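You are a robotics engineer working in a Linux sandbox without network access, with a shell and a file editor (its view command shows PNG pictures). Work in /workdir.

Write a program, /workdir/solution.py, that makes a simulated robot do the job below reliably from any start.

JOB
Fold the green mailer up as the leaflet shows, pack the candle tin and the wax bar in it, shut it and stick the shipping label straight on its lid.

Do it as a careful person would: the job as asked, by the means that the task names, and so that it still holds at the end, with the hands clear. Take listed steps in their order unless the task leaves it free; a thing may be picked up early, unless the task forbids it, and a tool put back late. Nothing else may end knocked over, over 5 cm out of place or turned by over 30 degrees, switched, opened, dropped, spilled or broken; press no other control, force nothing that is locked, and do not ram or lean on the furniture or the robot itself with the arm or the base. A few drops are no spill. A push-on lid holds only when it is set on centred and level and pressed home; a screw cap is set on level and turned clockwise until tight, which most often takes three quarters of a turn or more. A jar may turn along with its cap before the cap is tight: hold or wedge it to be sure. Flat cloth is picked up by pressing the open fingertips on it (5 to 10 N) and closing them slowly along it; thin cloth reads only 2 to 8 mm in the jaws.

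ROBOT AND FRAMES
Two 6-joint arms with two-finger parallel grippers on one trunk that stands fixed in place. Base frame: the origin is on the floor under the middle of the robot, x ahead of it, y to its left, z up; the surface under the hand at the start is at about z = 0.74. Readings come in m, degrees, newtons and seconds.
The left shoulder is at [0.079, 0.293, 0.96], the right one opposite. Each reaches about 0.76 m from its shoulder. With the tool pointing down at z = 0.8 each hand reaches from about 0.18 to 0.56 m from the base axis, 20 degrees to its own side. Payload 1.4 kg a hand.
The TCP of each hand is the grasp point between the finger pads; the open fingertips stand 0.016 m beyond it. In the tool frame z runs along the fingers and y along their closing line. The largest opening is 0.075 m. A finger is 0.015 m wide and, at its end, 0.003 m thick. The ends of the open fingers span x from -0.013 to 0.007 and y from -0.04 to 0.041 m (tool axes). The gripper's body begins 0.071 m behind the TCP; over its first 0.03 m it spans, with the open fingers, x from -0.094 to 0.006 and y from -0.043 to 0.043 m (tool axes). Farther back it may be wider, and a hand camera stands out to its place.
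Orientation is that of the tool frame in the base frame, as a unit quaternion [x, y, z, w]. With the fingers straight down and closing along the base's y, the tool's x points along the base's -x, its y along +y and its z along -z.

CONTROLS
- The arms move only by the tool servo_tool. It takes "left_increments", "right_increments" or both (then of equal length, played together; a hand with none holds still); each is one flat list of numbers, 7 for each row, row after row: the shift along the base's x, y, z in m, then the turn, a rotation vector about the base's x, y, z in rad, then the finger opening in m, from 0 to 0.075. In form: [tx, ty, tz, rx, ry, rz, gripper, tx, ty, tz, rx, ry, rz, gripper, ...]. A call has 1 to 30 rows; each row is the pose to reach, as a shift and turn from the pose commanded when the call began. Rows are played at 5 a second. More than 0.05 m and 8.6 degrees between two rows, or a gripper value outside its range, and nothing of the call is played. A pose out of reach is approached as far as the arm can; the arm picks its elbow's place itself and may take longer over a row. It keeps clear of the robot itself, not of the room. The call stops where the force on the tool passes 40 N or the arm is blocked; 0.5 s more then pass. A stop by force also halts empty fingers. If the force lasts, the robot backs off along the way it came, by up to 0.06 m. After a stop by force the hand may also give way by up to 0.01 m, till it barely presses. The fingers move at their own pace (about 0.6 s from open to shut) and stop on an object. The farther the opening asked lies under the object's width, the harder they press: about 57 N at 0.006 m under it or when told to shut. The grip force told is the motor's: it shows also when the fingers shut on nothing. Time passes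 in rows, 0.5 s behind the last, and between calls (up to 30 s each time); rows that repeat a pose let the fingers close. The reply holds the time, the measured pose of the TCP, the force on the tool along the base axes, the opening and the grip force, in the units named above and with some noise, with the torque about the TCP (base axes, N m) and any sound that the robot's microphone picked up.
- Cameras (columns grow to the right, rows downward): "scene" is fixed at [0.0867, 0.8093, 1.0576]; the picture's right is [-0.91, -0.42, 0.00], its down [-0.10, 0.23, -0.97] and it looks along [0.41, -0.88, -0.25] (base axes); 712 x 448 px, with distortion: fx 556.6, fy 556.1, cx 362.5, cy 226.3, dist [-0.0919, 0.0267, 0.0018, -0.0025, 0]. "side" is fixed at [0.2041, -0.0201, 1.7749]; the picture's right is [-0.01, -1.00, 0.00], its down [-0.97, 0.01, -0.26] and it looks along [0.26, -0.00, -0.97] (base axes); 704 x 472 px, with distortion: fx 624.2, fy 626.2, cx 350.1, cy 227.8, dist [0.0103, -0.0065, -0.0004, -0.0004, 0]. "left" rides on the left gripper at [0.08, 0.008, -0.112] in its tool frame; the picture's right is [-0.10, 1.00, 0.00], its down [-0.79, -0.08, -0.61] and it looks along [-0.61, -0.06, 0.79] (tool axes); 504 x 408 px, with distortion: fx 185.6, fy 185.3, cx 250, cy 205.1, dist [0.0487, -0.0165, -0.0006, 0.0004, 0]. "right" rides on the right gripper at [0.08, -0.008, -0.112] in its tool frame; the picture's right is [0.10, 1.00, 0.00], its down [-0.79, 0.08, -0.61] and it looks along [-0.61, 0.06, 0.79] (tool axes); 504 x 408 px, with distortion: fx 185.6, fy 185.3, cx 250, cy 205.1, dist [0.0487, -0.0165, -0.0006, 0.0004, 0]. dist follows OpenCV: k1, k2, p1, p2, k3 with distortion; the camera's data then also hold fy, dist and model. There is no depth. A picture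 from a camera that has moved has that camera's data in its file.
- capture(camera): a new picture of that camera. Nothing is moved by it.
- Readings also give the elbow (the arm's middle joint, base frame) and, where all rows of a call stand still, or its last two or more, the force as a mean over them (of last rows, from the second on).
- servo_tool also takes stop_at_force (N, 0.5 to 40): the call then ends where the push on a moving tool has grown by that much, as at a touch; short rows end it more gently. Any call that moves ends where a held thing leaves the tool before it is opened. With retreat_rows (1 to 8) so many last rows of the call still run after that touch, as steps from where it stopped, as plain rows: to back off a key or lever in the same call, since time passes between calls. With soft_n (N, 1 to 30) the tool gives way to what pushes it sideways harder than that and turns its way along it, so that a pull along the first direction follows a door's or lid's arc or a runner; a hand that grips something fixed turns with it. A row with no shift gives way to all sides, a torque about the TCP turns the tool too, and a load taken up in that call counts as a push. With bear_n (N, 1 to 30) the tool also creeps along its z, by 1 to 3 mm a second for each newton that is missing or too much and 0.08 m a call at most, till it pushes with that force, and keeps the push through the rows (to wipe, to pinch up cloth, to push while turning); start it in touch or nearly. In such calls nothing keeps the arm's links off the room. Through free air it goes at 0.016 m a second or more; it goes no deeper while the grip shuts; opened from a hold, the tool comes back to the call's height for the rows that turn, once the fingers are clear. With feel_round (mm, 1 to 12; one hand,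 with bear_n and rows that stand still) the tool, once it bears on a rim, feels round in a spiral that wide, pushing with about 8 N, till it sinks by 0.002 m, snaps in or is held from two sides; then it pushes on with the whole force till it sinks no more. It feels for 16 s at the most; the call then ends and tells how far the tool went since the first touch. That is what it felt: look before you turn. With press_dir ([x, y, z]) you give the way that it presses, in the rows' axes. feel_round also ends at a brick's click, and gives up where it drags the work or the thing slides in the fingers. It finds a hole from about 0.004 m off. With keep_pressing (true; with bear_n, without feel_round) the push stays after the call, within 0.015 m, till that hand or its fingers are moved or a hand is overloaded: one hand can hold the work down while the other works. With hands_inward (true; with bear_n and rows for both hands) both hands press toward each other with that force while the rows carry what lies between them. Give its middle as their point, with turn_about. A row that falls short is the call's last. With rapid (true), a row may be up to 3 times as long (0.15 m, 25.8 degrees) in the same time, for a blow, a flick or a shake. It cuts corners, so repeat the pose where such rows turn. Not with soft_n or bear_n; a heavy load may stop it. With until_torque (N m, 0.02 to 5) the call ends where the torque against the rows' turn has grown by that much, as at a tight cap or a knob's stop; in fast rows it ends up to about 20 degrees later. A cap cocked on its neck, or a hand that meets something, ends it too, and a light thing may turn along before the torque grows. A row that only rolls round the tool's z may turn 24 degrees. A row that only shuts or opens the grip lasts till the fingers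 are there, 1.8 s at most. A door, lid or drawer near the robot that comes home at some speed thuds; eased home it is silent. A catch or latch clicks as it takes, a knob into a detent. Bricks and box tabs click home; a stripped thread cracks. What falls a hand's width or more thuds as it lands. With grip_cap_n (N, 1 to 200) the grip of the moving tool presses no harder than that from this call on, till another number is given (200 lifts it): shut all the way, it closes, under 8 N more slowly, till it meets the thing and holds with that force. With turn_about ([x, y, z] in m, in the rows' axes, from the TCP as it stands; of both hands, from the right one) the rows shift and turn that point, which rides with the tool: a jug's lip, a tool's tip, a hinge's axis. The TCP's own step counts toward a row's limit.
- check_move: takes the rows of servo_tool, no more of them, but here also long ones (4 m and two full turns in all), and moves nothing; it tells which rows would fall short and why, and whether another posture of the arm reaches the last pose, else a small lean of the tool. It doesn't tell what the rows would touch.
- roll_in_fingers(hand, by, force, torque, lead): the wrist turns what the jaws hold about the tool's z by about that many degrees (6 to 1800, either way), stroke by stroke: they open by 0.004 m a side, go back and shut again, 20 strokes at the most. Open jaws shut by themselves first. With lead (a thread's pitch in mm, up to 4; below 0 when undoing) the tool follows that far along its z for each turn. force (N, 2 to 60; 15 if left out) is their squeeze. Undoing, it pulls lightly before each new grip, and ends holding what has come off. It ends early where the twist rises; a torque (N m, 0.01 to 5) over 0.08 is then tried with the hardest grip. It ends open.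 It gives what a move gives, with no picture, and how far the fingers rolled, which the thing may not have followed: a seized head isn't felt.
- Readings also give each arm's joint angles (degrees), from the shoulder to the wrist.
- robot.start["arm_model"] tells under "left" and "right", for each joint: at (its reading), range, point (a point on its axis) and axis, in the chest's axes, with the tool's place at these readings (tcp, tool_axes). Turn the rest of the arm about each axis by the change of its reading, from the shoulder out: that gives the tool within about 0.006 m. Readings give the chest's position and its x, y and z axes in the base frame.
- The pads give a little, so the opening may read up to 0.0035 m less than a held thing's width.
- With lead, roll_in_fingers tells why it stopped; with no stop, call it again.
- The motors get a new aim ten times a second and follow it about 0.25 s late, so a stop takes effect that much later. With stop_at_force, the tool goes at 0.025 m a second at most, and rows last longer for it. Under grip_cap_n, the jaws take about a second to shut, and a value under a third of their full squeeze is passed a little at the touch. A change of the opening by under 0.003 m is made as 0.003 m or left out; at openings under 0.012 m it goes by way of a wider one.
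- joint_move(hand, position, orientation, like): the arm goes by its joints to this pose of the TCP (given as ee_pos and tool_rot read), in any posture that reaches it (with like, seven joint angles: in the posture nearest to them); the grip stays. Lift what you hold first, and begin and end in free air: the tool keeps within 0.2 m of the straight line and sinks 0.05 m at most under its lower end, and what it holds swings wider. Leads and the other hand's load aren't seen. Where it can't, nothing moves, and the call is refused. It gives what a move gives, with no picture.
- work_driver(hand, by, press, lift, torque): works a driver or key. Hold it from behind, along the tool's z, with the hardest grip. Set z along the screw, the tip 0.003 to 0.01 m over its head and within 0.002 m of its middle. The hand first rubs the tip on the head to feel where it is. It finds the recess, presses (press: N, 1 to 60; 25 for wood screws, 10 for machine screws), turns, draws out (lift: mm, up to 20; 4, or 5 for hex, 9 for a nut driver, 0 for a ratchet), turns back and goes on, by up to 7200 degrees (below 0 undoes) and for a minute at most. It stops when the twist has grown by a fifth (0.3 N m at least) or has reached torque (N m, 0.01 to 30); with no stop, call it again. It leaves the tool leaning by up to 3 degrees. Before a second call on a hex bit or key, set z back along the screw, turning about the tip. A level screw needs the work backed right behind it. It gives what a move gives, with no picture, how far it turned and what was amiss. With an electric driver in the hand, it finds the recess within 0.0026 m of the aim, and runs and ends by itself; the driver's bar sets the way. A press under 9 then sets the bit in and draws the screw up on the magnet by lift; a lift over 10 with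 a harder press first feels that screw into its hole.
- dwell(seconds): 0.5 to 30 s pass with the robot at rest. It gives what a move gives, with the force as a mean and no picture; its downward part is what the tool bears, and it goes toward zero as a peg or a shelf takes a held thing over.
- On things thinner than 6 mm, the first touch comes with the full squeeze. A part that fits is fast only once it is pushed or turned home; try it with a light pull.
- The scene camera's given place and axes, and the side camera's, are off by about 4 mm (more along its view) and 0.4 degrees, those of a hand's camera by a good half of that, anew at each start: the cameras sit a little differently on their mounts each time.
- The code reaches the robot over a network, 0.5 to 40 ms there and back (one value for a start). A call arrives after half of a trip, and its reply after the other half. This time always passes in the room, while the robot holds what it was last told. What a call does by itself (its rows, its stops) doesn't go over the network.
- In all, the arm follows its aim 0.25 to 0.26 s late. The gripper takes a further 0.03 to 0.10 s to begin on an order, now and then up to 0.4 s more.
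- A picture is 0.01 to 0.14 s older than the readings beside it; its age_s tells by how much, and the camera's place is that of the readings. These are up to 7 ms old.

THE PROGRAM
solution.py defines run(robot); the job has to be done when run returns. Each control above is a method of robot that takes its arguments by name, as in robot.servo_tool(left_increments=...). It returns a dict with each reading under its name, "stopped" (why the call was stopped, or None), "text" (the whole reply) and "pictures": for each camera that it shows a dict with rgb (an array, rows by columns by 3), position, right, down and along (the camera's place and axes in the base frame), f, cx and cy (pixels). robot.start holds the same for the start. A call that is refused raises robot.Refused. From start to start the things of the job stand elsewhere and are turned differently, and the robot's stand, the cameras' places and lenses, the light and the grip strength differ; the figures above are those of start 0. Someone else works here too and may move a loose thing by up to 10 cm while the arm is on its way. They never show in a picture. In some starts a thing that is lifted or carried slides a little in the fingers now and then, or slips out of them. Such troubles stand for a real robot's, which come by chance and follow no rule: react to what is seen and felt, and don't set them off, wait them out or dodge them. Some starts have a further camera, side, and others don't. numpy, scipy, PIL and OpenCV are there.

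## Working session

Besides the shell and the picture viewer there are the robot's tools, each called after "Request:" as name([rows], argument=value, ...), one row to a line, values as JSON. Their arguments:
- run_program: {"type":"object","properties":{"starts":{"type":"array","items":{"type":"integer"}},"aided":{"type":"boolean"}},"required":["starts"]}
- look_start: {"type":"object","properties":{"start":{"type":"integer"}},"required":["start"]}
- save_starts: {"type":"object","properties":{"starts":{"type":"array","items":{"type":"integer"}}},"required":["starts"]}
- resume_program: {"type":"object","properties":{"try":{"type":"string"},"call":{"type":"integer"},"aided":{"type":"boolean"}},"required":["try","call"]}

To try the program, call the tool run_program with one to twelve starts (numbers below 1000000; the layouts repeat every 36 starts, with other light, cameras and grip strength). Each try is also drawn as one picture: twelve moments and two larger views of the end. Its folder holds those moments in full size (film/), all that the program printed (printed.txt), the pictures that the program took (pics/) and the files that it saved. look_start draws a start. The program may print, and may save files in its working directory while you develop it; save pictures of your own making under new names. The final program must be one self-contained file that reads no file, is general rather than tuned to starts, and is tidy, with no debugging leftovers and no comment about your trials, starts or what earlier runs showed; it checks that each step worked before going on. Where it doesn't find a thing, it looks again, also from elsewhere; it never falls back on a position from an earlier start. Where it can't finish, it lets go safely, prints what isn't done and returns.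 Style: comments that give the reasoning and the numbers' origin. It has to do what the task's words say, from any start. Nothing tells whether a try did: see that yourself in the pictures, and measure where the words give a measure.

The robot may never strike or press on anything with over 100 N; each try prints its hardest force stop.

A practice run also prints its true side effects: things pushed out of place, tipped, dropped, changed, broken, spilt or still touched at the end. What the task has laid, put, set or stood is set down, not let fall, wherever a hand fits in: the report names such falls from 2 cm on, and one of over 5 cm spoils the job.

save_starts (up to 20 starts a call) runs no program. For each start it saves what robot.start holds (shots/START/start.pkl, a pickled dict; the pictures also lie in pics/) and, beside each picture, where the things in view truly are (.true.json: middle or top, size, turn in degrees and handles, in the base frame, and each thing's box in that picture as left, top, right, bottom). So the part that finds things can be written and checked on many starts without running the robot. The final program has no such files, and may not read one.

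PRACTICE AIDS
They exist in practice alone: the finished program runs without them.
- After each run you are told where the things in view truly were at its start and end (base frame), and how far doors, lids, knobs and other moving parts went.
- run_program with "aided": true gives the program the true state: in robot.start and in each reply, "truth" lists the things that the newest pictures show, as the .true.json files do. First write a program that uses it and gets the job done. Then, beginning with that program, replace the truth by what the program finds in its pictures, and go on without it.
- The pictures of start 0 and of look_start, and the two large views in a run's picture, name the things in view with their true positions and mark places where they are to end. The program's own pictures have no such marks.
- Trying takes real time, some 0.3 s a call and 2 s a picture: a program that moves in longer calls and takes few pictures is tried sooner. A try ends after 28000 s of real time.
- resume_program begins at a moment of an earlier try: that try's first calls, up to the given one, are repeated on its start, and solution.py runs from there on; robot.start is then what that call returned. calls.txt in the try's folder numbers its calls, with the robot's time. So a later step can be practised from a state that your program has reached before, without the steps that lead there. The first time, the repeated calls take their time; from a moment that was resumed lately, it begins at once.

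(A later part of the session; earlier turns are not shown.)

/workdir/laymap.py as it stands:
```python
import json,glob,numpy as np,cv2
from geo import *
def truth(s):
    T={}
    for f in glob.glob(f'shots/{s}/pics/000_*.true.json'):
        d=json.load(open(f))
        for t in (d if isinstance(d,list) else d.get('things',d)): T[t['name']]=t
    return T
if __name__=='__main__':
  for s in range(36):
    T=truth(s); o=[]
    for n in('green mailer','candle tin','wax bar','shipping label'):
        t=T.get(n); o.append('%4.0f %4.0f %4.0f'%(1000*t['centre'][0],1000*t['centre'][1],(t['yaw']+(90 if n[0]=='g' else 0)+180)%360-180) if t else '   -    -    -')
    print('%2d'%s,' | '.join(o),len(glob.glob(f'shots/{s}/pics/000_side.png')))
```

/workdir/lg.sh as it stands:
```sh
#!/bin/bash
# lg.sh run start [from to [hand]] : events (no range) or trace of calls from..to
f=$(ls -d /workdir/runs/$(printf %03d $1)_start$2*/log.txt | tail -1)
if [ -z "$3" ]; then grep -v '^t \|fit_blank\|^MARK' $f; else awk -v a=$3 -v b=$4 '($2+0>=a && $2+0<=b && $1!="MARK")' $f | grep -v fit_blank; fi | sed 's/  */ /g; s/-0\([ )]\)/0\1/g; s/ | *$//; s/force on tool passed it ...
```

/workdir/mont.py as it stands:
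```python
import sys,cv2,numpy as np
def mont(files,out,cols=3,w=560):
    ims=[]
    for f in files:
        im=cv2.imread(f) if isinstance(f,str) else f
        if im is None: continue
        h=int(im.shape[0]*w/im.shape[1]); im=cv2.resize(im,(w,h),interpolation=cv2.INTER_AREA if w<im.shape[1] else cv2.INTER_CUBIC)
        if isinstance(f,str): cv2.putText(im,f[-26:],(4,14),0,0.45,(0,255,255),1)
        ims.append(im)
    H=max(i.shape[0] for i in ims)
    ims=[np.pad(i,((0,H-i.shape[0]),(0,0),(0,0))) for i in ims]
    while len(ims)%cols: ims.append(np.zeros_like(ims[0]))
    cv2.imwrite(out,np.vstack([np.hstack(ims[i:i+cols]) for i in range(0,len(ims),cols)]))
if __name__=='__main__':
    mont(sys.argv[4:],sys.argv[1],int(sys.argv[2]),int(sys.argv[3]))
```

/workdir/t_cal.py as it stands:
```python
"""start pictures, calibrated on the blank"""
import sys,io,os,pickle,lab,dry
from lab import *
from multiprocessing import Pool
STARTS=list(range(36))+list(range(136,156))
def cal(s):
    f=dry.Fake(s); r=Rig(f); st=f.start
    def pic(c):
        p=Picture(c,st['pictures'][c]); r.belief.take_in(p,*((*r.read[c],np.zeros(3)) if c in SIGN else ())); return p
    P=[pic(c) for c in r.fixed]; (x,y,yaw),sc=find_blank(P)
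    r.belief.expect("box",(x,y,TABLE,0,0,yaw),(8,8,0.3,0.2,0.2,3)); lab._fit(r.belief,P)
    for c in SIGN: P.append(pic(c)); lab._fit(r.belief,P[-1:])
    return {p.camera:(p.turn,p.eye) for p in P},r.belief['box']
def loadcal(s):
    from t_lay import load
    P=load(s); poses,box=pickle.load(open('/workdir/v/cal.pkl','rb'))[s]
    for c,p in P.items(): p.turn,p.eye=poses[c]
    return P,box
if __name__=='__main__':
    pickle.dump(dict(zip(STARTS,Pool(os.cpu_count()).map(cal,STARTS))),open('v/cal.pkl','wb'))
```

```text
truly, at the start (base frame, m): green mailer middle [0.488, 0.045, 0.741], turned 118.0 degrees; candle tin middle [0.682, 0.336, 0.75], turned -88.0 degrees; green mailer inside top [0.484, 0.043, 0.743], turned 118.0 degrees; wax bar middle [0.571, 0.271, 0.749], turned -94.0 degrees; shipping label middle [0.596, -0.249, 0.815], turned -70.0 degrees; green mailer tuck flap middle [0.288, -0.063, 0.741], turned to -0.0 degrees (shut 90.0, open 0.0); green mailer lid middle [0.352, -0.028, 0.741], turned to -0.0 degrees (shut 90.0, open 0.0); green mailer left lid wing middle [0.402, -0.12, 0.741], turned to 0.0 degrees (shut 90.0, open 0.0); green mailer back wall middle [0.419, 0.008, 0.741], turned to -0.0 degrees (shut 90.0, open 0.0); green mailer left back ear middle [0.473, -0.088, 0.741], turned to 0.0 degrees (shut 90.0, open 0.0); green mailer right lid wing middle [0.303, 0.064, 0.741], turned to 0.0 degrees (shut 90.0, open 0.0); green mailer right back ear middle [0.368, 0.106, 0.741], turned to 0.0 degrees (shut 90.0, open 0.0); green mailer left outer wall middle [0.547, -0.065, 0.741], turned to -0.0 degrees (shut 90.0, open 0.0); green mailer left wall top middle [0.564, -0.095, 0.741], turned to -0.0 degrees (shut 90.0, open 0.0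); green mailer left inner wall middle [0.58, -0.125, 0.741], turned to -0.0 degrees (shut 90.0, open 0.0); green mailer right outer wall middle [0.428, 0.155, 0.741], turned to -0.0 degrees (shut 90.0, open 0.0)
truly, at the end (base frame, m): green mailer middle [0.459, 0.004, 0.741], turned -95.0 degrees; shipping label middle [0.574, -0.292, 0.741], turned -161.0 degrees; green mailer lid middle [0.459, 0.004, 0.802], turned to 91.5 degrees (shut 90.0, open 0.0); green mailer right wall top middle [0.451, -0.086, 0.805], turned to 79.6 degrees (shut 90.0, open 0.0); green mailer front wall middle [0.412, 0.008, 0.773], turned to 89.2 degrees (shut 90.0, open 0.0); green mailer tuck flap middle [0.415, 0.008, 0.772], turned to 88.1 degrees (shut 90.0, open 0.0); green mailer right inner wall middle [0.452, -0.082, 0.775], turned to 99.7 degrees (shut 90.0, open 0.0); green mailer right outer wall middle [0.451, -0.089, 0.773], turned to 89.6 degrees (shut 90.0, open 0.0); green mailer back wall middle [0.504, 0.0, 0.773], turned to 91.2 degrees (shut 90.0, open 0.0); green mailer left wall top middle [0.466, 0.094, 0.804], turned to 94.1 degrees (shut 90.0, open 0.0); green mailer left lid wing middle [0.468, 0.086, 0.78], turned to 89.0 degrees (shut 90.0, open 0.0); green mailer left inner wall middle [0.466, 0.09, 0.773], turned to 85.2 degrees (shut 90.0, open 0.0); green mailer left outer wall middle [0.466, 0.097, 0.773], turned to 89.6 degrees (shut 90.0, open 0.0); label feeder middle [0.638, -0.234, 0.777], turned -71.0 degrees; folded teal t-shirt middle [0.542, 0.635, 0.771], turned -89.0 degrees
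truly, parts that move: green mailer tuck flap turns from 90 (shut) to 0 (open) degrees: -0 at the start, -5.8 to 121.3 on the way, 88.1 at the end; green mailer lid turns from 90 (shut) to 0 (open) degrees: -0 at the start, -18 to 91.5 on the way, 91.5 at the end; green mailer left lid wing turns from 90 (shut) to 0 (open) degrees: 0 at the start, 0 to 172 on the way, 89 at the end; green mailer back wall turns from 90 (shut) to 0 (open) degrees: -0 at the start, -0 to 116.5 on the way, 91.2 at the end; green mailer left back ear turns from 90 (shut) to 0 (open) degrees: 0 at the start, 0 to 101 on the way, 89.9 at the end; green mailer right lid wing turns from 90 (shut) to 0 (open) degrees: 0 at the start, -1.9 to 172 on the way, 91.6 at the end; green mailer right back ear turns from 90 (shut) to 0 (open) degrees: 0 at the start, 0 to 126.6 on the way, 89.4 at the end; green mailer left outer wall turns from 90 (shut) to 0 (open) degrees: -0 at the start, -0 to 90.4 on the way, 89.6 at the end

start 14: the program ran to its end; ended at 783 s after 729 calls; force stops 0; side effects: none; picture: runs/099_start14/film.png
truly, at the start (base frame, m): green mailer middle [0.367, -0.05, 0.741], turned -109.0 degrees; candle tin middle [0.378, 0.3, 0.75], turned -79.0 degrees; green mailer inside top [0.371, -0.051, 0.743], turned -109.0 degrees; wax bar middle [0.522, 0.187, 0.749], turned 23.0 degrees; shipping label middle [0.486, -0.299, 0.815], turned -98.0 degrees; green mailer right outer wall middle [0.328, -0.168, 0.741], turned to -0.0 degrees (shut 90.0, open 0.0); green mailer left front ear middle [0.33, 0.079, 0.741], turned to -0.0 degrees (shut 90.0, open 0.0); green mailer right wall top middle [0.317, -0.201, 0.741], turned to -0.0 degrees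 (shut 90.0, open 0.0); green mailer right back ear middle [0.405, -0.179, 0.741], turned to 0.0 degrees (shut 90.0, open 0.0); green mailer right inner wall middle [0.306, -0.234, 0.741], turned to -0.0 degrees (shut 90.0, open 0.0); green mailer right front ear middle [0.26, -0.13, 0.741], turned to -0.0 degrees (shut 90.0, open 0.0); green mailer left outer wall middle [0.407, 0.069, 0.741], turned to -0.0 degrees (shut 90.0, open 0.0); green mailer left wall top middle [0.418, 0.102, 0.741], turned to -0.0 degrees (shut 90.0, open 0.0); green mailer left inner wall middle [0.429, 0.134, 0.741], turned to -0.0 degrees (shut 90.0, open 0.0); green mailer right lid wing middle [0.48, -0.198, 0.741], turned to 0.0 degrees (shut 90.0, open 0.0); green mailer back wall middle [0.442, -0.075, 0.741], turned to -0.0 degrees (shut 90.0, open 0.0)
truly, at the end (base frame, m): shipping label middle [0.454, -0.001, 0.804], turned -90.0 degrees; green mailer right wall top middle [0.45, -0.072, 0.805], turned to 79.1 degrees (shut 90.0, open 0.0); green mailer left wall top middle [0.456, 0.109, 0.805], turned to 83.2 degrees (shut 90.0, open 0.0); green mailer right front ear middle [0.423, -0.071, 0.772], turned to 89.4 degrees (shut 90.0, open 0.0); green mailer right outer wall middle [0.45, -0.075, 0.773], turned to 89.7 degrees (shut 90.0, open 0.0); green mailer right inner wall middle [0.45, -0.068, 0.775], turned to 100.2 degrees (shut 90.0, open 0.0); green mailer right lid wing middle [0.452, -0.064, 0.78], turned to 89.1 degrees (shut 90.0, open 0.0); green mailer left outer wall middle [0.456, 0.112, 0.773], turned to 89.6 degrees (shut 90.0, open 0.0); green mailer left inner wall middle [0.456, 0.105, 0.775], turned to 96.1 degrees (shut 90.0, open 0.0); green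 mailer front wall middle [0.406, 0.02, 0.773], turned to 89.2 degrees (shut 90.0, open 0.0); green mailer tuck flap middle [0.409, 0.02, 0.772], turned to 88.1 degrees (shut 90.0, open 0.0); green mailer lid middle [0.453, 0.018, 0.802], turned to 91.5 degrees (shut 90.0, open 0.0); label feeder middle [0.529, -0.305, 0.777], turned -97.0 degrees; green mailer back wall middle [0.499, 0.017, 0.773], turned to 91.2 degrees (shut 90.0, open 0.0); folded teal t-shirt middle [0.442, 0.535, 0.771], turned -89.0 degrees; folded blue t-shirt middle [0.445, 0.539, 0.75], turned -91.0 degrees
truly, parts that move: green mailer right outer wall turns from 90 (shut) to 0 (open) degrees: -0 at the start, -7.5 to 90.4 on the way, 89.7 at the end; green mailer left front ear turns from 90 (shut) to 0 (open) degrees: -0 at the start, -0 to 158 on the way, 90.1 at the end; green mailer right wall top turns from 90 (shut) to 0 (open) degrees: -0 at the start, -0 to 98.8 on the way, 79.1 at the end; green mailer right back ear turns from 90 (shut) to 0 (open) degrees: 0 at the start, 0 to 140.3 on the way, 89.4 at the end; green mailer right inner wall turns from 90 (shut) to 0 (open) degrees: -0 at the start, -0 to 109.5 on the way, 100.2 at the end; green mailer right front ear turns from 90 (shut) to 0 (open) degrees: -0 at the start, -0 to 152.3 on the way, 89.4 at the end; green mailer left outer wall turns from 90 (shut) to 0 (open) degrees: -0 at the start, -0 to 90.5 on the way, 89.6 at the end; green mailer left wall top turns from 90 (shut) to 0 (open) degrees: -0 at the start, -0 to 102.6 on the way, 83.2 at the end
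```

```bash
cd /workdir; cat > ev.sh <<'E'
#!/bin/bash
# ev.sh run : failures of each start
for d in /workdir/runs/$(printf %03d $1)_start*; do echo "== ${d##*start}"; grep -h "FAILED\|TROUBLE\|CRASH\|^END\|STOP\|SEEK\|stuck\|Not done" $d/log.txt | sed 's/  */ /g; s/force on tool passed its limit at/F/; s/the //g' | cut -c1-${CUT:-105}; done
E
chmod +x ev.sh; ./ev.sh 99
```

```text
== 10
 FAILED 178 back wall stayed down ('require', 29)
 STOP 286 sweep:256 (left hand): held thing left tool; commanded p
 FAILED 444 back wall did not snap upright ('require', 29)
 SEEK 481 (0 0 0 0 0 4)
 SEEK 609 (-10 5 1 0 1 3)
 SEEK 693 (40 15 1 -0 1 24)
 FAILED 693 lid did not stay shut ('require', 29)
 stuck 878 0.89 (-3 1 2)
END 890 lab(-5 -19 64 1) lid=92 tuck=88 F=89 B=91 Lwing=89 Rwing=92
== 11
 STOP 153 take_front:138 (right hand): held thing left tool; commanded 
 STOP 348 sweep:256 (right hand): held thing left tool; commanded 
 SEEK 389 (0 0 0 0 0 -4)
 STOP 593 close_once:131 (right hand): held thing left tool; commanded 
 SEEK 601 (-25 -15 0 0 -1 -3)
 FAILED 601 lid did not stay shut ('require', 29)
 FAILED 668 lid did not stay shut ('require', 29)
 SEEK 735 (-15 0 -0 0 0 -6)
 FAILED 735 lid did not stay shut ('require', 29)
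 SEEK 800 (-20 0 -1 0 1 -8)
 FAILED 800 lid did not stay shut ('require', 29)
TROUBLE lid did not stay shut
== 12
 STOP 338 sweep:256 (right hand): held thing left tool; commanded 
 STOP 341 sweep:256 (right hand): held thing left tool; commanded 
 SEEK 389 (0 -5 0 0 0 12)
 SEEK 477 (10 -10 0 0 -1 -2)
 FAILED 513 fingers missed tuck flap ('require', 29)
 SEEK 526 (-25 -15 0 0 -1 -15)
 FAILED 566 left hand found nothing to press on ('pin', 57)
 SEEK 577 (0 -10 -0 -0 -1 -8)
 FAILED 619 left hand found nothing to press on ('pin', 57)
 FAILED 680 left hand found nothing to press on ('pin', 57)
TROUBLE left hand found nothing to press on
== 13
 STOP 446 fold_ears:228 (right hand): F 48
 FAILED 446 arm was stopped (stopped in row 2 (right hand): force on tool passed its limit ('fold_ears', 
 STOP 463 fold_ears:228 (right hand): F 53
 FAILED 463 arm was stopped (stopped in row 1 (right hand): force on tool passed its limit ('fold_ears', 
 STOP 480 fold_ears:228 (right hand): F 44
 FAILED 480 arm was stopped (stopped in row 1 (right hand): force on tool passed its limit ('fold_ears', 
 STOP 541 sweep:256 (right hand): held thing left tool; commanded 
 SEEK 586 (-10 0 0 0 0 -3)
 FAILED 838 label is not in fingers ('require', 29)
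 FAILED 892 label is not in fingers ('require', 29)
 FAILED 946 label is not in fingers ('require', 29)
 FAILED 1002 label is not in fingers ('require', 29)
TROUBLE label is not in fingers
== 14
 STOP 160 take_front:138 (right hand): held thing left tool; commanded 
 STOP 264 latch:287 (left hand): held thing left tool; commanded p
 STOP 362 sweep:256 (right hand): held thing left tool; commanded 
 SEEK 396 (0 5 0 0 0 -6)
 stuck 720 0.88 (2 1 2)
END 729 lab(2 -19 64 2) lid=92 tuck=88 F=89 B=91 Lwing=93 Rwing=89
== 5
 STOP 289 fold_ears:228 (right hand): F 47
 FAILED 289 arm was stopped (stopped in row 2 (right hand): force on tool passed its limit ('fold_ears', 
 SEEK 304 (-30 0 0 0 0 7)
 STOP 305 fold_ears:228 (right hand): F 47
 FAILED 305 arm was stopped (stopped in row 2 (right hand): force on tool passed its limit ('fold_ears', 
 SEEK 320 (-30 0 0 0 0 8)
 STOP 321 fold_ears:228 (right hand): F 42
 FAILED 321 arm was stopped (stopped in row 2 (right hand): force on tool passed its limit ('fold_ears', 
 SEEK 336 (-25 0 0 0 0 6)
 STOP 338 fold_ears:228 (right hand): F 65
 FAILED 338 arm was stopped (stopped in row 1 (right hand): force on tool passed its limit ('fold_ears', 
TROUBLE arm was stopped (stopped in row 1 (right hand): force on tool passed its limit at 65 N (readings 
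== 6
 FAILED 36 fingers missed wax bar ('require', 29)
 STOP 378 sweep:256 (right hand): held thing left tool; commanded 
 FAILED 786 left hand found nothing to press on ('dab', 68)
 FAILED 867 left hand found nothing to press on ('dab', 68)
 FAILED 950 left hand found nothing to press on ('dab', 68)
 FAILED 1035 left hand found nothing to press on ('dab', 68)
TROUBLE left hand found nothing to press on
== 7
 STOP 234 sweep:256 (left hand): held thing left tool; commanded p
 STOP 235 sweep:256 (left hand): held thing left tool; commanded p
 STOP 331 sweep:256 (right hand): held thing left tool; commanded 
 SEEK 371 (-15 0 0 0 0 3)
 SEEK 548 (10 -5 1 1 -0 3)
 stuck 694 0.9 (0 2 0)
END 707 lab(0 -20 64 0) lid=92 tuck=88 F=89 B=91 Lwing=91 Rwing=89
== 8
 STOP 129 take_front:138 (right hand): held thing left tool; commanded 
 STOP 323 sweep:256 (right hand): held thing left tool; commanded 
 FAILED 726 left hand found nothing to press on ('dab', 68)
 FAILED 810 left hand found nothing to press on ('dab', 68)
 FAILED 892 left hand found nothing to press on ('dab', 68)
 FAILED 977 left hand found nothing to press on ('dab', 68)
TROUBLE left hand found nothing to press on
== 9
 STOP 381 take_front:138 (right hand): held thing left tool; commanded 
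 FAILED 427 left hand found nothing to press on ('raise_back', 189)
 FAILED 482 left hand found nothing to press on ('raise_back', 189)
 FAILED 536 left hand found nothing to press on ('raise_back', 189)
 FAILED 591 left hand found nothing to press on ('raise_back', 189)
TROUBLE left hand found nothing to press on
```

```bash
cd /workdir; CUT=110 ./lg.sh 99 6 756 790 | awk 'NR<8 || NR%3==0'; echo; CUT=110 ./lg.sh 99 8 700 727 | awk 'NR<8 ||NR%4==0'; echo; CUT=120 ./lg.sh 99 9 400 428 | awk 'NR<12||NR%3==0'
```

```text
 EXTRA 757 dab:68 {'left hand out of reach, approached as far as the arm can': "row 1 (row 1: the arm can't ta
757 dab:68 L(22 -19 77)~(22 -1 -7)F(-3 2 0)g2
 EXTRA 759 dab:68 {'left hand out of reach, approached as far as the arm can': "row 1 (row 1: the arm can't ta
759 dab:68 L(26 -20 79)~(18 1 -11)F(-2 2 2)g2
 EXTRA 761 dab:68 {'left hand out of reach, approached as far as the arm can': "row 1 (row 1: the arm can't ta
761 dab:68 L(24 -19 76)~(20 -1 -9)F(2 -2 -2)g2
 EXTRA 763 dab:68 {'left hand out of reach, approached as far as the arm can': "row 1 (row 1: the arm can't ta
 EXTRA 765 dab:68 {'left hand out of reach, approached as far as the arm can': "row 1 (row 1: the arm can't ta
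767 dab:68 L(25 -19 74)~(19 0 -12)F(1 -2 -3)g2
 EXTRA 771 dab:68 {'left hand out of reach, approached as far as the arm can': "row 1 (row 1: the arm can't ta
773 dab:68 L(27 -20 72)~(17 1 -14)F(-2 1 1)g2
 EXTRA 777 dab:68 {'left hand out of reach, approached as far as the arm can': "row 1 (row 1: the arm can't ta
779 dab:68 L(23 -20 67)~(20 0 -14)F(-2 1 2)g2
 EXTRA 783 dab:68 {'left hand out of reach, approached as far as the arm can': "row 1 (row 1: the arm can't ta
785 dab:68 L(26 -19 68)~(17 0 -19)F(-1 1 2)g2
787 <lambda>:113 L(23 -19 66)~(20 -1 -17)F(3 -1 2)g18 | lab(-3 -16 64 0 3 4)

 EXTRA 701 dab:68 {'left hand out of reach, approached as far as the arm can': "row 1 (row 1: the arm can't ta
701 dab:68 L(18 -18 71)~(25 -3 -7)F(-3 2 1)g3
 EXTRA 703 dab:68 {'left hand out of reach, approached as far as the arm can': "row 1 (row 1: the arm can't ta
703 dab:68 L(21 -19 73)~(22 -2 -10)F(-1 0 1)g3
 EXTRA 705 dab:68 {'left hand out of reach, approached as far as the arm can': "row 1 (row 1: the arm can't ta
705 dab:68 L(23 -19 75)~(21 -1 -13)F(0 0 1)g3
 EXTRA 707 dab:68 {'left hand out of reach, approached as far as the arm can': "row 1 (row 1: the arm can't ta
707 dab:68 L(22 -18 73)~(22 -3 -13)F(1 -1 0)g3
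711 dab:68 L(21 -17 70)~(23 -3 -14)F(-1 1 1)g3
715 dab:68 L(24 -19 74)~(20 -2 -20)F(-1 -1 1)g3
719 dab:68 L(25 -19 75)~(19 -1 -25)F(-1 0 2)g3
723 dab:68 L(21 -17 71)~(23 -4 -23)F(2 -1 -2)g3
 EXTRA 727 <lambda>:113 {'left hand out of reach, approached as far as the arm can': "row 1 (row 1: the arm ca

 EXTRA 400 raise_back:189 {'left hand out of reach, approached as far as the arm can': "row 1 (row 1: the arm can't take
400 raise_back:189 L(156 56 12)~(5 -2 0)F(-2 1 2)g4 r(-58 -20 49)~(-7 -4 -2)F(2 1 1)g3
 EXTRA 402 raise_back:189 {'left hand out of reach, approached as far as the arm can': "row 1 (row 1: the arm can't take
402 raise_back:189 L(154 56 10)~(7 -2 0)F(3 -1 0)g4 r(-58 -20 49)~(-7 -4 -2)F(3 1 0)g3
 EXTRA 404 raise_back:189 {'left hand out of reach, approached as far as the arm can': "row 1 (row 1: the arm can't take
404 raise_back:189 L(157 55 12)~(4 -1 -3)F(-3 2 2)g4 r(-58 -20 49)~(-7 -4 -2)F(2 2 1)g3
 EXTRA 406 raise_back:189 {'left hand out of reach, approached as far as the arm can': "row 1 (row 1: the arm can't take
406 raise_back:189 L(156 55 10)~(5 -1 -3)F(0 0 0)g4 r(-58 -20 49)~(-6 -4 -2)F(1 2 0)g3
 EXTRA 408 raise_back:189 {'left hand out of reach, approached as far as the arm can': "row 1 (row 1: the arm can't take
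408 raise_back:189 L(156 55 10)~(4 -1 -4)F(1 0 1)g4 r(-58 -20 49)~(-6 -4 -2)F(3 2 0)g3
 EXTRA 410 raise_back:189 {'left hand out of reach, approached as far as the arm can': "row 1 (row 1: the arm can't take
410 raise_back:189 L(156 55 10)~(4 -1 -6)F(2 0 1)g4 r(-58 -20 49)~(-6 -4 -2)F(1 1 0)g3
 EXTRA 414 raise_back:189 {'left hand out of reach, approached as far as the arm can': "row 1 (row 1: the arm can't take
416 raise_back:189 L(155 54 10)~(5 0 -10)F(2 0 2)g4 r(-58 -20 49)~(-6 -4 -2)F(1 0 -1)g3
 EXTRA 420 raise_back:189 {'left hand out of reach, approached as far as the arm can': "row 1 (row 1: the arm can't take
422 raise_back:189 L(156 53 9)~(4 0 -13)F(-1 2 6)g4 r(-58 -20 49)~(-6 -4 -1)F(1 0 1)g3
 EXTRA 426 raise_back:189 {'left hand out of reach, approached as far as the arm can': "row 1 (row 1: the arm can't take
 EXTRA 428 regain:171 {'left hand out of reach, approached as far as the arm can': "row 1 (row 1: the arm can't take tha
```

```bash
cd /workdir; grep -h "EXTRA 757" runs/099_start6/log.txt | cut -c1-250; grep -c "out of reach" runs/099_start*/log.txt; for d in runs/099_start*; do grep "out of reach" $d/log.txt | awk '{print $3,$4}' | sort | uniq -c | tr -s ' \n' ' ' | tr -d "{'"; echo; done; cat src/e_fold.py | sed -n 1,68p; sed -n 160,385p src/e_fold.py
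```

```text
  EXTRA 757 dab:68 {'left hand out of reach, approached as far as the arm can': "row 1 (row 1: the arm can't take that pose from this posture; short by 0.025 m and 2.0 degrees)"}
runs/099_start10/log.txt:29
runs/099_start11/log.txt:0
runs/099_start12/log.txt:10
runs/099_start13/log.txt:79
runs/099_start14/log.txt:0
runs/099_start5/log.txt:0
runs/099_start6/log.txt:100
runs/099_start7/log.txt:3
runs/099_start8/log.txt:97
runs/099_start9/log.txt:79
 2 label:111 right 2 latch:300 right 2 raise_back:188 left 5 raise_back:189 left 2 raise_back:196 right 4 raise_back:199 left 3 regain:171 left 2 stand_back:352 right 4 view_lid:47 left 3 withdraw:121 left 

 1 hold_tuck:40 right 4 pin:53 left 1 pin:56 left 2 see_lid:140 left 2 see_lid:140 right 
 1 raise_back:196 right 6 take_label:36 right 16 take_label:39 right 24 take_label:41 right 4 take_label:42 right 20 take_label:43 right 8 view_lid:47 left 


 9 <lambda>:113 left 1 crease_wings:111 left 8 dab:66 left 8 dab:67 left 72 dab:68 left 2 lay_label:90 right 
 3 withdraw:121 right 
 9 <lambda>:113 left 8 dab:66 left 8 dab:67 left 72 dab:68 left 
 3 raise_back:187 left 6 raise_back:188 left 57 raise_back:189 left 13 regain:171 left 


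# ------------------------------------------------------------------------------ folding

LEANING = 68  # the front wall, while the sides are rolled: from 76 on its ears prop the wall tops
HOLD = {L: (58, 36), R: (45, 36)}  # on the front wall: from its middle, and up from its crease
CORNER = vec(6, 0, 16)  # of the fingertips, on the side away from their broad backs


class Folding(Layout):
    holder = R

    def wall_grip(self, f, wall, floor=0, load=(0, 0, 0), gap=0, hand=None):
        """A hand's hold on the front wall, with wall and floor at these angles to the table."""
        hand = hand or self.holder
        v, up = self.holds.get(hand, HOLD[hand])
        point = (vec(46.5, SIGN[hand] * v, HALF_CARD) - 93 * vec(cos(floor), 0, -sin(floor))
                 - up * vec(cos(wall), 0, -sin(wall)))
        return f.pose(point, tool(hand, 38, 90 - wall, 90), gap, CORNER, load)

    def steer(self, f, wall, press=3):
        """Slide the box to this frame by its front wall, and make up for the lag."""
        way = self.wall_grip(f, wall, load=-press * Z)
        self.move({self.holder: [way]})
        self.nudge(self.holder, 0.8 * self.lag(self.holder, self.goal[self.holder])[:3] * vec(1, 1, 0))

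    def follow(self, *cameras, doubt=()):
        """The box is where the hand holds it; pictures tell the rest, and whether it slid in the fingers."""
        hand = self.holder
        if hand not in self.holds:
            return self.look(*cameras, slid=5, doubt=doubt)
        require(self.has_card(hand), "the front wall has left the fingers")
        v, up = self.holds[hand]
        across = SIGN[hand] * (self.point(hand, Y) - self.point(hand, 0 * Y))
        yaw, wall = heading(across), np.degrees(np.arccos(across[2]))
        origin = self.point(hand, CORNER) - rot(yaw * Z) @ vec(-46.5 - up * cos(wall), SIGN[hand] * v, 0)
        self.belief.expect("front", wall, 2)
        self.belief.loosen("back", 5)
        self.belief.loosen("lid", 1.5)
        self.belief.expect("box", (*origin[:2], TABLE, 0, 0, yaw), (4, 4, 1, 0.8, 0.8, 2))
        self.look(*cameras, doubt=doubt)
        if cameras:
            self.holds[hand] = self.hold_of(hand)

    def has_card(self, hand):
        """A wall of 3 mm reads 2 to 3 in the jaws."""
        return 1 < self.width[hand] < 6

    def hold_of(self, hand):
        """How far from the middle of the front wall, and how far up it, the fingertips are."""
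        _, v, z = self.box().local(self.point(hand, CORNER))
        return SIGN[hand] * v, z / sin(self.belief["front"])

    def let_go(self, hand):
        del self.holds[hand]
        self.leave(hand)

    def hold_floor(self):
        """Hold the flat blank down with the left hand."""
        turn = tool(L, 32, 0, 30)
        self.place_blank(25)
        f = self.box()
        self.move({L: [f.pose((0, 25, 30), turn, SHUT)], R: [f.pose((-73, -139, 35), tool(R, 10), 30, vec(0, -15, 16))]})
        self.look(L, R, *self.fixed, slid=2)
        require(np.linalg.norm(self.box().origin - f.origin) < 20, "the blank was moved")
        self.settle({L: self.box().pose((0, 25, 8), turn, SHUT)}, 1)
        self.press(L, 15)

        mark()  #dbg

    def stand_off(self):
        """After a mishap with the flat blank: take both hands away, and see how far the work has got."""
        self.retire(L, R)
        self.belief.loosen("right front ear", 6)
        self.look(L, R, *self.fixed, slid=6, doubt=["front", "right front ear"])

    def regain(self):
        """After a mishap with the box in hand: take the free hand away, and grip anew if need be."""
        hand = self.holder
        self.retire(OTHER[hand])
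        with suppress(Trouble):
            if hand in self.holds:
                self.steer(self.box(), 80)
                self.follow(OTHER[hand], *self.fixed, doubt=["back"])
                if np.linalg.norm(vec(*self.holds[hand]) - HOLD[hand]) < 22:
                    return
        self.retire(hand)
        self.look(L, R, *self.fixed, slid=6, doubt=["front", "back"])
        self.seize_front(hand)

    def raise_back(self):
        """Hold the lid down and carry the floor up and over it."""
        self.steer(self.places["back"], 80)
        self.follow(L, *self.fixed)
        f, hold = self.box(), tool(L, 45, 0, 45)
        self.move({L: [f.pose((155, 50, 30), hold, SHUT)]})
        self.settle({L: f.pose((155, 50, 10), hold, SHUT)}, 1)
        self.press(L, 18)

        def over(floor, pushing=True):
            along, across = vec(cos(floor), 0, -sin(floor)), vec(sin(floor), 0, cos(floor))
            return self.wall_grip(f, 80 + 0.22 * floor, floor, 3 * along + pushing * floor / 13 * across)

        self.move({R: [over(a) for a in (15, 30, 45, 60, 75, 90)]})
        self.move({R: [over(a) for a in (100, 109)]})
        self.move({R: [over(a, False) for a in (100, 85, 70, 55)]})
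        self.nudge(L, load=0 * Z)
        self.play({L: [self.goal[L]._replace(place=self.goal[L].place + shift)
                       for shift in (15 * Z + 10 * f.v, 60 * Z + 130 * f.v)]})
        self.move({R: [over(a, False) for a in (40, 20)] + [self.wall_grip(f, 80)]})
        self.move({R: [self.wall_grip(f, a, load=(70 - a) / 7 * Z) for a in (92, 104, 117)]})
        self.move({R: [self.wall_grip(f, a, load=-3 * Z) for a in (104, 90, LEANING)]})
        self.belief.expect("back", 49, 8)
        self.belief.loosen("lid", 5)
        self.follow(L, *self.fixed, doubt=["back"])
        require(self.belief["back"] > 34, "the back wall stayed down")
        mark()  #dbg

    def fold_ears(self, hand):
        """Push both ears of a side round with one fingertip, far enough for them to stay."""
        s = SIGN[hand]
        for wall, end in (("front", -1), ("back", 1)):
            if self.belief[f"{hand} {wall} ear"] > 55:
                continue

            def behind(ear, reach=27, off=6, force=0, up=0):
                angle = self.belief[wall] + (end > 0) * min(ear / 6, 6)
                hinge, inward = vec(end * cos(angle), 0, sin(angle)), vec(-end * sin(angle), 0, cos(angle))
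                along, face = cos(ear) * s * Y + sin(ear) * inward, sin(ear) * s * Y - cos(ear) * inward
                point = vec(end * 46.5, s * 90, up) + (20 if end > 0 else 26) * hinge + reach * along + off * face
                turn = tool(hand, 42, min(25, ear / 2.4)) if end > 0 else tool(hand, 28, max(0, 18 - ear / 5), -60)
                return self.box().pose(point, turn, SHUT, load=-force * face)

            off, up = (26, 9) if end > 0 else (20, 4)
            self.move({hand: [behind(0, 70, 20, up=55)]})
            self.follow(hand, *self.fixed)
            self.track({hand: [behind(0, reach, off, up=up) for reach in (60, 42, 27)]
                        + [behind(ear, force=1.5) for ear in range(0, 141, 20)]})
            self.move({hand: [behind(90), behind(70, off=14), behind(60, 45, 25, up=50)]})
            self.belief.expect(f"{hand} {wall} ear", 72, 6)
        mark()  #dbg

    def finger(self, f, hand, v, z, lean, gap=SHUT, push=(0, 0)):
        """The tip of the inner finger at this place across a side wall."""
        s = SIGN[hand]
        return f.pose((-5, s * v, z), tool(hand, lean), gap, vec(0, -s * gap / 2, 16), (0, s * push[0], push[1]))

    def raise_outer(self, hand, wall):
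        """Lift the box, and set it down with the side flap on a finger."""
        f, holder = self.box(), self.holder
        aside = f.shifted(v=-60 * SIGN[hand], z=115)
        self.move({holder: [self.wall_grip(f.shifted(z=60), wall - 2), self.wall_grip(aside, wall - 2)],
                   hand: [self.finger(f, hand, 205, z, 45) for z in (110, 80)]})
        self.track({holder: [self.wall_grip(g, wall - 2) for g in (aside, f.shifted(z=115))]
                    + [self.wall_grip(f.shifted(z=z), wall) for z in (78, 46, 20, 9, 8, 8)],
                    hand: [self.finger(f, hand, *row) for row in (
                        (205, 28, 45), (200, 28, 45), (180, 25, 45), (160, 25, 45), (148, 28, 45),
                        (137, 38, 45), (120, 48, 42), (101, 54, 38, SHUT, (-1, 0)))]})
        self.press(holder, 6, 2)

    def roll(self, hand, wall):
        """Roll the inner wall over the ears."""
        def sweep(*rows):
            self.follow()
            self.track({hand: [self.finger(self.box(), hand, *row) for row in rows]}, step=10)

        mark()  #dbg
        if wall == LEANING:
            self.turn_front(84)
        sweep((99, 106, 35), (79, 105, 30, SHUT, (-1, 0)), (63, 97, 22, 46), (51, 82, 16, 62))
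        if wall == LEANING:
            self.turn_front(LEANING)
        sweep((48, 65, 12, 58), (48, 51, 10, 53), (50, 38, 7, 48), (54, 26, 4, 42), (62, 18, 1, 33),
              (72, 17, 0, 23), (79, 22, -1, 18))
        self.latch(hand)

    def turn_front(self, *angles):
        """Turn the front wall about its crease, from where the hand now presses it down."""
        self.follow()
        f, start = self.box(), self.goal[self.holder]
        hinge, ways = start.place + f.at(-46.5, 0, HALF_CARD) - self.point(self.holder, 0 * Z), []
        for angle in angles:
            turn = rot((angle - self.belief["front"]) * f.v)
            ways.append(start._replace(place=hinge + turn @ (start.place - hinge), turn=turn @ start.turn))
        self.play({self.holder: ways})

    def latch(self, hand):
        """Click the inner wall's tab into the floor.

        A firm pinch drags the tab across the floor to its slot.  A light one then lets the pads
        slide, so that they pull the inner wall down beside the outer one.
        """
        clicks = self.clicks
        for _ in range(3):
            for gap, cap in ((0, 16), (14, 16), (0, 6)):
                self.track({hand: [self.finger(self.box(), hand, 90 - gap / 2, 26, -2, gap)]}, grip_cap_n=cap)
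            require(6 < self.width[hand] < 15, f"the {hand} inner wall did not come down")  # three plies
            for _ in range(7):
                if self.clicks == clicks:
                    self.nudge(hand, -2.5 * Z, load=-7 * Z)
            self.nudge(hand, load=0 * Z, gap=18)
            if self.clicks > clicks:
                break
        else:
            raise Trouble(f"the {hand} tab did not click")
        for part, angle in (("outer", 89.5), ("top", 80), ("inner", 99), ("front ear", 89), ("back ear", 89)):
            self.belief.expect(f"{hand} {part}", angle, 1)
        self.nudge(hand, gap=26)
        self.nudge(hand, 75 * Z)
        mark()  #dbg

    def fold_side(self, hand):
        """Ears, outer wall, inner wall.  Once a side is done, the front wall can stand upright."""
        wall, ears = LEANING if hand == L else 91, [f"{hand} front ear", f"{hand} back ear"]
        self.steer(self.places[hand], LEANING)
        self.follow()
        self.fold_ears(hand)
        if wall != LEANING:
            self.steer(self.places[hand], 98)
            self.steer(self.places[hand], wall)
        self.follow(hand, *self.fixed, doubt=ears)
        require(min(self.belief[ear] for ear in ears) > 45, f"a {hand} ear stayed out")
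        self.raise_outer(hand, wall)
        self.roll(hand, wall)

    def seize_front(self, hand):
        """Take hold of the raised front wall from above."""
        def over(height, gap=40):
            way = self.wall_grip(self.box(), self.belief["front"], gap=gap, hand=hand)
            return way._replace(place=way.place - height * way.turn[:, 2])

        self.move({hand: [self.box().pose((-30, SIGN[hand] * 130, 110), tool(hand, 30, 10, 45), 26), over(65)]})
        self.follow(hand, *self.fixed)
        self.track({hand: [over(55), over(30), over(8), over(0, 20)]})
        self.grip_front(hand)

    def change_hands(self):
        """Pass the front wall from the right hand to the left."""
        if L not in self.holds:
            self.seize_front(L)
        if R in self.holds:
            self.let_go(R)
        self.nudge(L, load=-3 * Z)
        self.move({R: [self.box().pose((-70, -150, 110), tool(R, 30, 10, 0), SHUT)]})
        mark()  #dbg

    def stand_back(self):
        """Push the back wall upright from behind, where its ears snap under the wall tops.

        The lid's crease would give way before that, so the last push is made on the wall itself.
        """
        def behind(wall, high, v=62, off=7, lean=10, force=0):
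            along, across = vec(cos(wall), 0, sin(wall)), vec(sin(wall), 0, -cos(wall))
            return self.box().pose(vec(46.5, -v, HALF_CARD) + high * along + off * across,
                                   tool(R, 55, lean), SHUT, load=-force * across)

        self.steer(self.places["stand"], 90, 5)
        self.follow(R, *self.fixed)
        wall = self.belief["back"]
        self.move({R: [self.finger(self.box(), R, 170, 130, 45), behind(wall, 165, 175, 35)]})
        self.track({R: [behind(wall, 165, 120, 35), behind(wall, 165, 62, 30)]
                    + [behind(angle, 165) for angle in np.linspace(wall, 72, 3)]
                    + [behind(74, high, lean=lean) for high, lean in ((130, 0), (95, -10), (60, -15))]})
        self.nudge(self.holder, load=self.goal[self.holder].load + 5 * self.box().u)
        for angle in (80, 86, 92, 98, 104):
            self.track({R: [behind(angle, 58, lean=-10, force=7)]}, 0)
        self.nudge(self.holder, load=-3 * Z)
        self.move({R: [self.box().pose(point, tool(R, 55, -5), SHUT) for point in ((65, -66, 60), (75, -150, 110))]})
        self.belief.expect("back", 91, 1)
        self.belief.expect("lid", 0, 4)
        self.follow(R, *self.fixed, doubt=["back", "lid"])
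        require(self.belief["back"] > 80, "the back wall did not snap upright")
        self.belief.expect("back", 91, 1)

    def set_down(self):
        """Leave the box where it is to be packed and shut."""
        self.move({R: [Frame(330, self.belief["y"] - 250).pose((0, 0, 170), tool(R, 20), SHUT)]})
        self.steer(self.places["shut"], 91)
        self.follow()
        self.let_go(L)
        self.look(L, *self.fixed, slid=3, doubt=["front"])
        require(self.belief["front"] > 80, "the front wall did not snap upright")
        self.belief.expect("front", 90, 1)
        mark()  #dbg

    def stand_up(self):
        self.stand_back()
        self.set_down()

    def fold(self):
        attempt(self.raise_front, self.stand_off, 6)
        for step in (self.raise_back, lambda: self.fold_side(L), self.change_hands, lambda: self.fold_side(R),
                     self.stand_up):
            attempt(step, self.regain)
```

```bash
cd /workdir; grep -h "^plan" runs/099_start{5,13,9,12,11}/log.txt; CUT=125 ./lg.sh 99 13 436 446; CUT=125 ./lg.sh 99 5 280 289; grep "take_label" runs/099_start13/log.txt | grep -v "^t " | head -8 | sed 's/.*take_label/take_label/; s/out of reach, approached as far as the arm can//' | cut -c1-170
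```

```text
plan edge 248 fl(360 95)8 ba(360 105)8 le(360 70)-27 ri(360 65)-27 st(360 135)-20 sh(455 25)-59
plan edge 344 tu(435 40)22 fl(440 40)24 ba(400 20)66 le(405 20)20 ri(405 -15)20 st(400 40)25 sh(450 0)56
plan edge 348 tu(440 25)20 fl(440 25)60 ba(400 20)80 le(405 20)60 ri(405 -15)40 st(400 40)48 sh(450 25)96
plan edge 332 fl(425 60)37 ba(390 40)113 le(395 40)26 ri(395 10)16 st(390 40)87 sh(450 25)137
plan edge 248 fl(385 -15)44 ba(360 -15)69 le(380 -15)76 ri(375 0)40 st(360 20)107 sh(450 20)104
436 fold_ears:228 l(-65 48 40)~(-1 -1 0)F(1 0 3)g2 R(-48 -116 29)~(-7 1 0)F(-3 -1 1)g3 | Rfe=46
437 fold_ears:228 l(-65 48 40)~(-1 -1 0)F(0 0 2)g2 R(-45 -108 31)~(-5 3 2)F(-3 -3 0)g3 | Rfe=64
438 fold_ears:228 l(-65 48 40)~(-1 -1 0)F(1 0 3)g2 R(-44 -97 34)~(-2 3 2)F(-3 -2 2)g3 | Rfe=94
439 fold_ears:228 l(-65 48 40)~(-1 -1 0)F(1 0 3)g2 R(-44 -88 34)~(0 4 2)F(2 -3 2)g4 | Rfe=117
440 fold_ears:228 l(-64 48 40)~(-1 -1 0)F(2 0 3)g2 R(-45 -78 33)~(0 3 1)F(1 -2 3)g3 | Rfe=151
441 fold_ears:230 l(-64 48 40)~(-1 -1 0)F(1 0 3)g2 R(-36 -139 83)~(-5 0 1)F(3 1 0)g4 | Rfe=76
442 fold_ears:226 l(-64 48 40)~(-1 -1 0)F(0 -1 1)g2 R(69 -169 55)~(-3 0 0)F(-5 1 0)g4
 see 445 follow:41 648 err(-1 -3 1 0 0 0) 
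 STOP 446 fold_ears:228 (right hand): F 48
446 fold_ears:228 l(-64 48 40)~(-1 -1 0)F(0 0 0)g2 R(65 -163 45)~(10 11 -39)F(2 -5 7)g3 | lab(596 -249 73 20 0 5)
 FAILED 446 the arm was stopped (stopped in row 2 (right hand): the force on the tool passed its limit ('fold_ears', 228)
280 fold_ears:228 l(-63 52 40)~(1 -3 0)F(0 0 2)g2 R(-47 -106 30)~(-3 2 1)F(-3 -3 2)g2 | Rfe=61
281 fold_ears:228 l(-63 52 40)~(1 -3 0)F(-1 2 1)g2 R(-44 -95 31)~(0 2 2)F(-3 -4 0)g2 | Rfe=92
282 fold_ears:228 l(-63 52 40)~(1 -3 0)F(-1 3 2)g2 R(-45 -86 32)~(1 4 3)F(-1 -5 3)g2 | Rfe=119
283 fold_ears:228 l(-63 52 40)~(1 -3 0)F(-2 2 2)g2 R(-47 -75 32)~(2 4 2)F(2 -2 2)g2 | Rfe=156
284 fold_ears:230 l(-63 52 40)~(1 -3 0)F(-1 1 1)g2 R(-37 -135 84)~(-6 0 0)F(-1 0 -3)g2 | Rfe=78
285 fold_ears:226 l(-63 52 40)~(1 -3 0)F(-1 0 1)g2 R(66 -166 59)~(-4 1 -1)F(-5 0 1)g2
 see 288 follow:41 618 err(-2 1 -1 0 0 0) 
 STOP 289 fold_ears:228 (right hand): F 47
289 fold_ears:228 l(-62 53 40)~(1 -3 0)F(0 1 1)g2 R(65 -150 60)~(10 4 -52)F(3 -3 6)g2 | lab(509 -116 76 -40 7 14)
 FAILED 289 the arm was stopped (stopped in row 2 (right hand): the force on the tool passed its limit ('fold_ears', 228)
take_label:39 {'right hand ': 'row 22 (row 22: the arm is stretched; short by 0.011 m and 1.0 degrees)'}
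take_label:39 {'right hand ': 'row 1 (row 1: the arm is stretched; short by 0.026 m and 2.0 degrees)'}
take_label:39 {'right hand ': 'row 1 (row 1: the arm is stretched; short by 0.026 m and 3.0 degrees)'}
take_label:39 {'right hand ': 'row 1 (row 1: the arm is stretched; short by 0.026 m and 3.0 degrees)'}
take_label:41 {'right hand ': 'row 1 (row 1: the arm is stretched; short by 0.027 m and 3.0 degrees)'}
take_label:41 {'right hand ': 'row 1 (row 1: the arm is stretched; short by 0.028 m and 3.0 degrees)'}
take_label:41 {'right hand ': 'row 1 (row 1: the arm is stretched; short by 0.028 m and 3.0 degrees)'}
take_label:41 {'right hand ': 'row 1 (row 1: the arm is stretched; short by 0.028 m and 3.0 degrees)'}
```

```bash
cd /workdir; ls runs/099_start13/ov/44* runs/099_start13/ov/46*| head -12; python3 mont.py v/a.png 3 500 runs/099_start13/ov/445_scene.jpg runs/099_start13/ov/445_side.jpg runs/099_start13/ov/445_right.jpg runs/099_start5/ov/288_scene.jpg runs/099_start5/ov/288_side.jpg runs/099_start5/pics/000_side.png; grep "^446\|^ *446" runs/099_start13/calls.txt | cut -c1-600
```

```text
runs/099_start13/ov/445.pkl
runs/099_start13/ov/445_right.jpg
runs/099_start13/ov/445_scene.jpg
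runs/099_start13/ov/445_side.jpg
runs/099_start13/ov/461.pkl
runs/099_start13/ov/461_right.jpg
runs/099_start13/ov/461_scene.jpg
runs/099_start13/ov/461_side.jpg
446 425.5 s servo_tool
```

View /workdir/v/a.png

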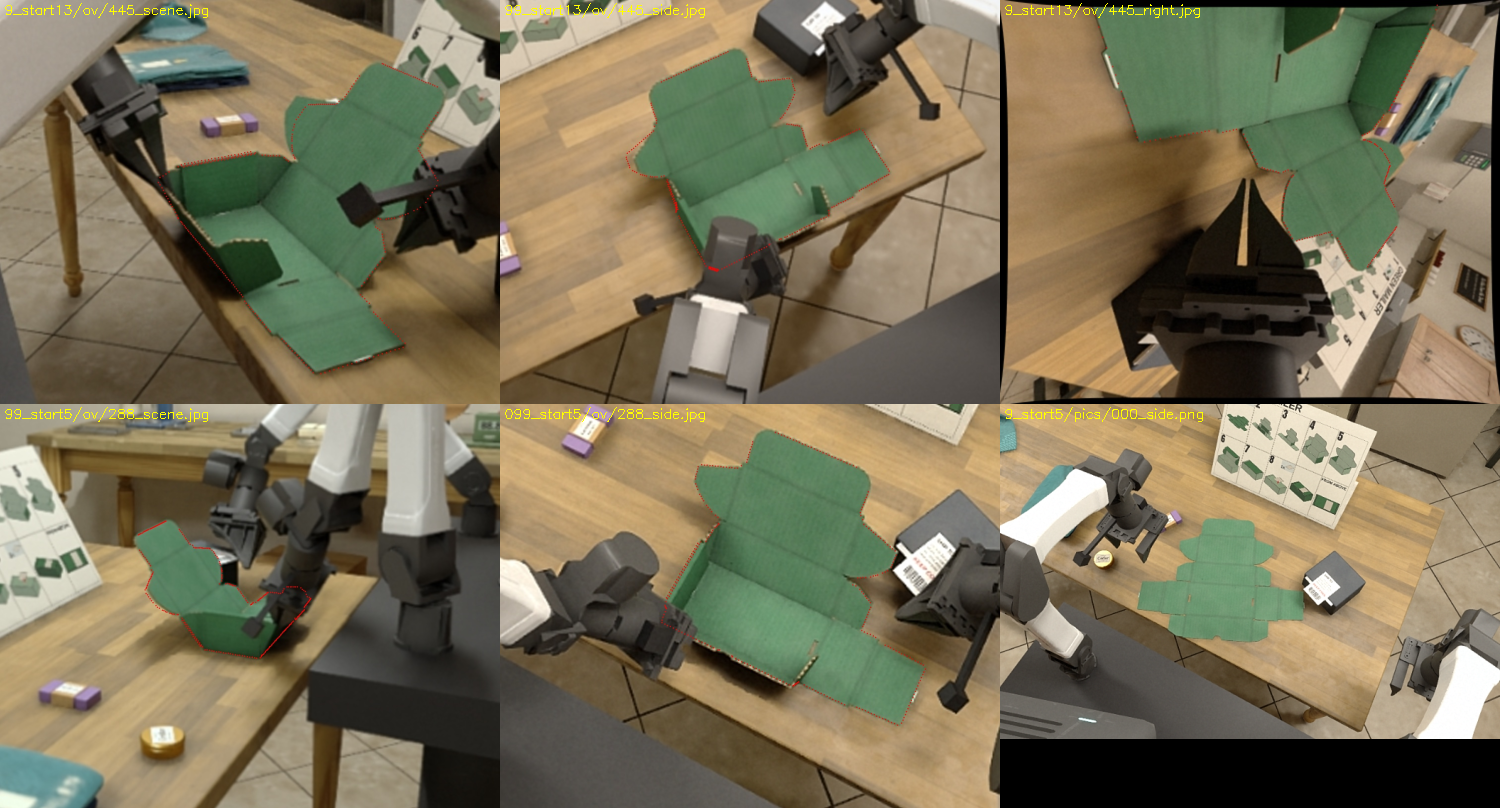

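```bash
cd /workdir; cat t_range.py | head -30; python3 - <<'E'
from laymap import truth
import numpy as np
o=[]
for s in range(36):
    T=truth(s); f=T.get('label feeder'); l=T['shipping label']; m=T['green mailer']
    o.append((l['centre'][1],'%d:(%.0f %.0f %.0f)'%(s,1000*l['centre'][0],1000*l['centre'][1],l['yaw']+90)))
    if s==0: print({k:v for k,v in f.items() if k in('size','centre','foot_top_z')},l['centre'],l.get('size'))
print(*[x for _,x in sorted(o)[::-1]])
E
python3 t_plan.py p "range(36)" 2>&1 | sed 's/ shoves.*//; s/edge //' | awk '/\)-[0-9]|\)[0-9] /' 
```

```text
import sys,io,os,collections,lab,dry,numpy as np
from lab import *
from multiprocessing import Pool
lab.DRY=True
class F(dry.Fake):
    def servo_tool(s,**kw):
        st0=dict(s.st); rows={h:np.reshape(kw[h+'_increments'],(-1,7)) for h in s.st if h+'_increments' in kw}
        n=len(next(iter(rows.values())))
        for i in range(n):
            for h,r in rows.items(): s.st[h]=(st0[h][0]+r[i,:3],dry.Rot.from_rotvec(r[i,3:6]).as_matrix()@st0[h][1],r[i,6])
            if i%2==0 or i==n-1:
                m=dry.margins(s.st)[0]; k=min(m,key=m.get); w=lab.line().split(':')[0]
                if m[k]<s.worst.get(w,(99,))[0]: s.worst[w]=(round(m[k]),k)
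        return s.rep()
def one(a):
    x,y=a; f=F(26); f.worst={}; out=sys.stdout; sys.stdout=io.StringIO(); r=begin(f)
    r.belief.expect('box',(x,y,TABLE,0,0,0),1)
    PLAN(r,x,y); sys.stdout=out
    return '%d,%d '%a+' '.join('%s:%d%s'%(w,*v) for w,v in f.worst.items() if v[0]<2)
def PLAN(r,x,y):
    r.drag(Frame(x,y)); r.prise_ear(); r.start_front(); r.raise_front(); r.raise_back(x); r.fold_side(L,Frame(x,y)); r.change_hands(); r.fold_side(R,Frame(x,y),True); r.stand_back(x)
if __name__=='__main__':
    for l in Pool(2).map(one,eval(sys.argv[1])): print(l)
2 336 fl(430 45)22 ba(395 5)64 le(400 40)18 ri(400 80)8 st(395 80)117 sh(450 15)120
3 200 fl(365 105)-12 ba(360 65)20 le(360 105)-12 ri(360 135)-32 st(360 115)52 sh(450 25)24
5 248 fl(360 95)8 ba(360 105)8 le(360 70)-27 ri(360 65)-27 st(360 135)-20 sh(455 25)-58
7 192 fl(360 105)6 ba(360 60)24 le(380 105)4 ri(360 135)-17 st(360 115)69 sh(450 25)52
10 340 fl(435 105)-13 ba(400 40)8 le(400 105)-9 ri(405 135)-25 st(395 115)88 sh(450 25)60
14 236 fl(360 70)14 ba(355 60)16 le(380 80)24 ri(360 115)8 st(360 115)68 sh(450 25)52
19 200 fl(360 -35)-20 ba(350 -45)-12 le(380 -10)16 ri(375 45)20 st(360 45)36 sh(450 -10)20
20 340 fl(435 65)12 ba(400 20)40 le(400 60)20 ri(400 100)8 st(395 65)112 sh(450 -5)108
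24 244 fl(360 35)-17 ba(360 65)20 le(360 105)-30 ri(360 80)-48 st(360 105)20 sh(450 25)4
26 196 fl(375 105)11 ba(360 60)43 le(360 105)6 ri(360 135)-14 st(360 100)72 sh(450 25)60
27 340 fl(435 60)16 ba(400 15)28 le(400 15)8 ri(400 5)8 st(395 70)20 sh(450 25)37
29 192 fl(370 -35)18 ba(350 -55)11 le(380 80)24 ri(360 70)8 st(360 60)48 sh(450 -10)32Traceback (most recent call last):
  File "<stdin>", line 7, in <module>
AttributeError: 'NoneType' object has no attribute 'items'
```

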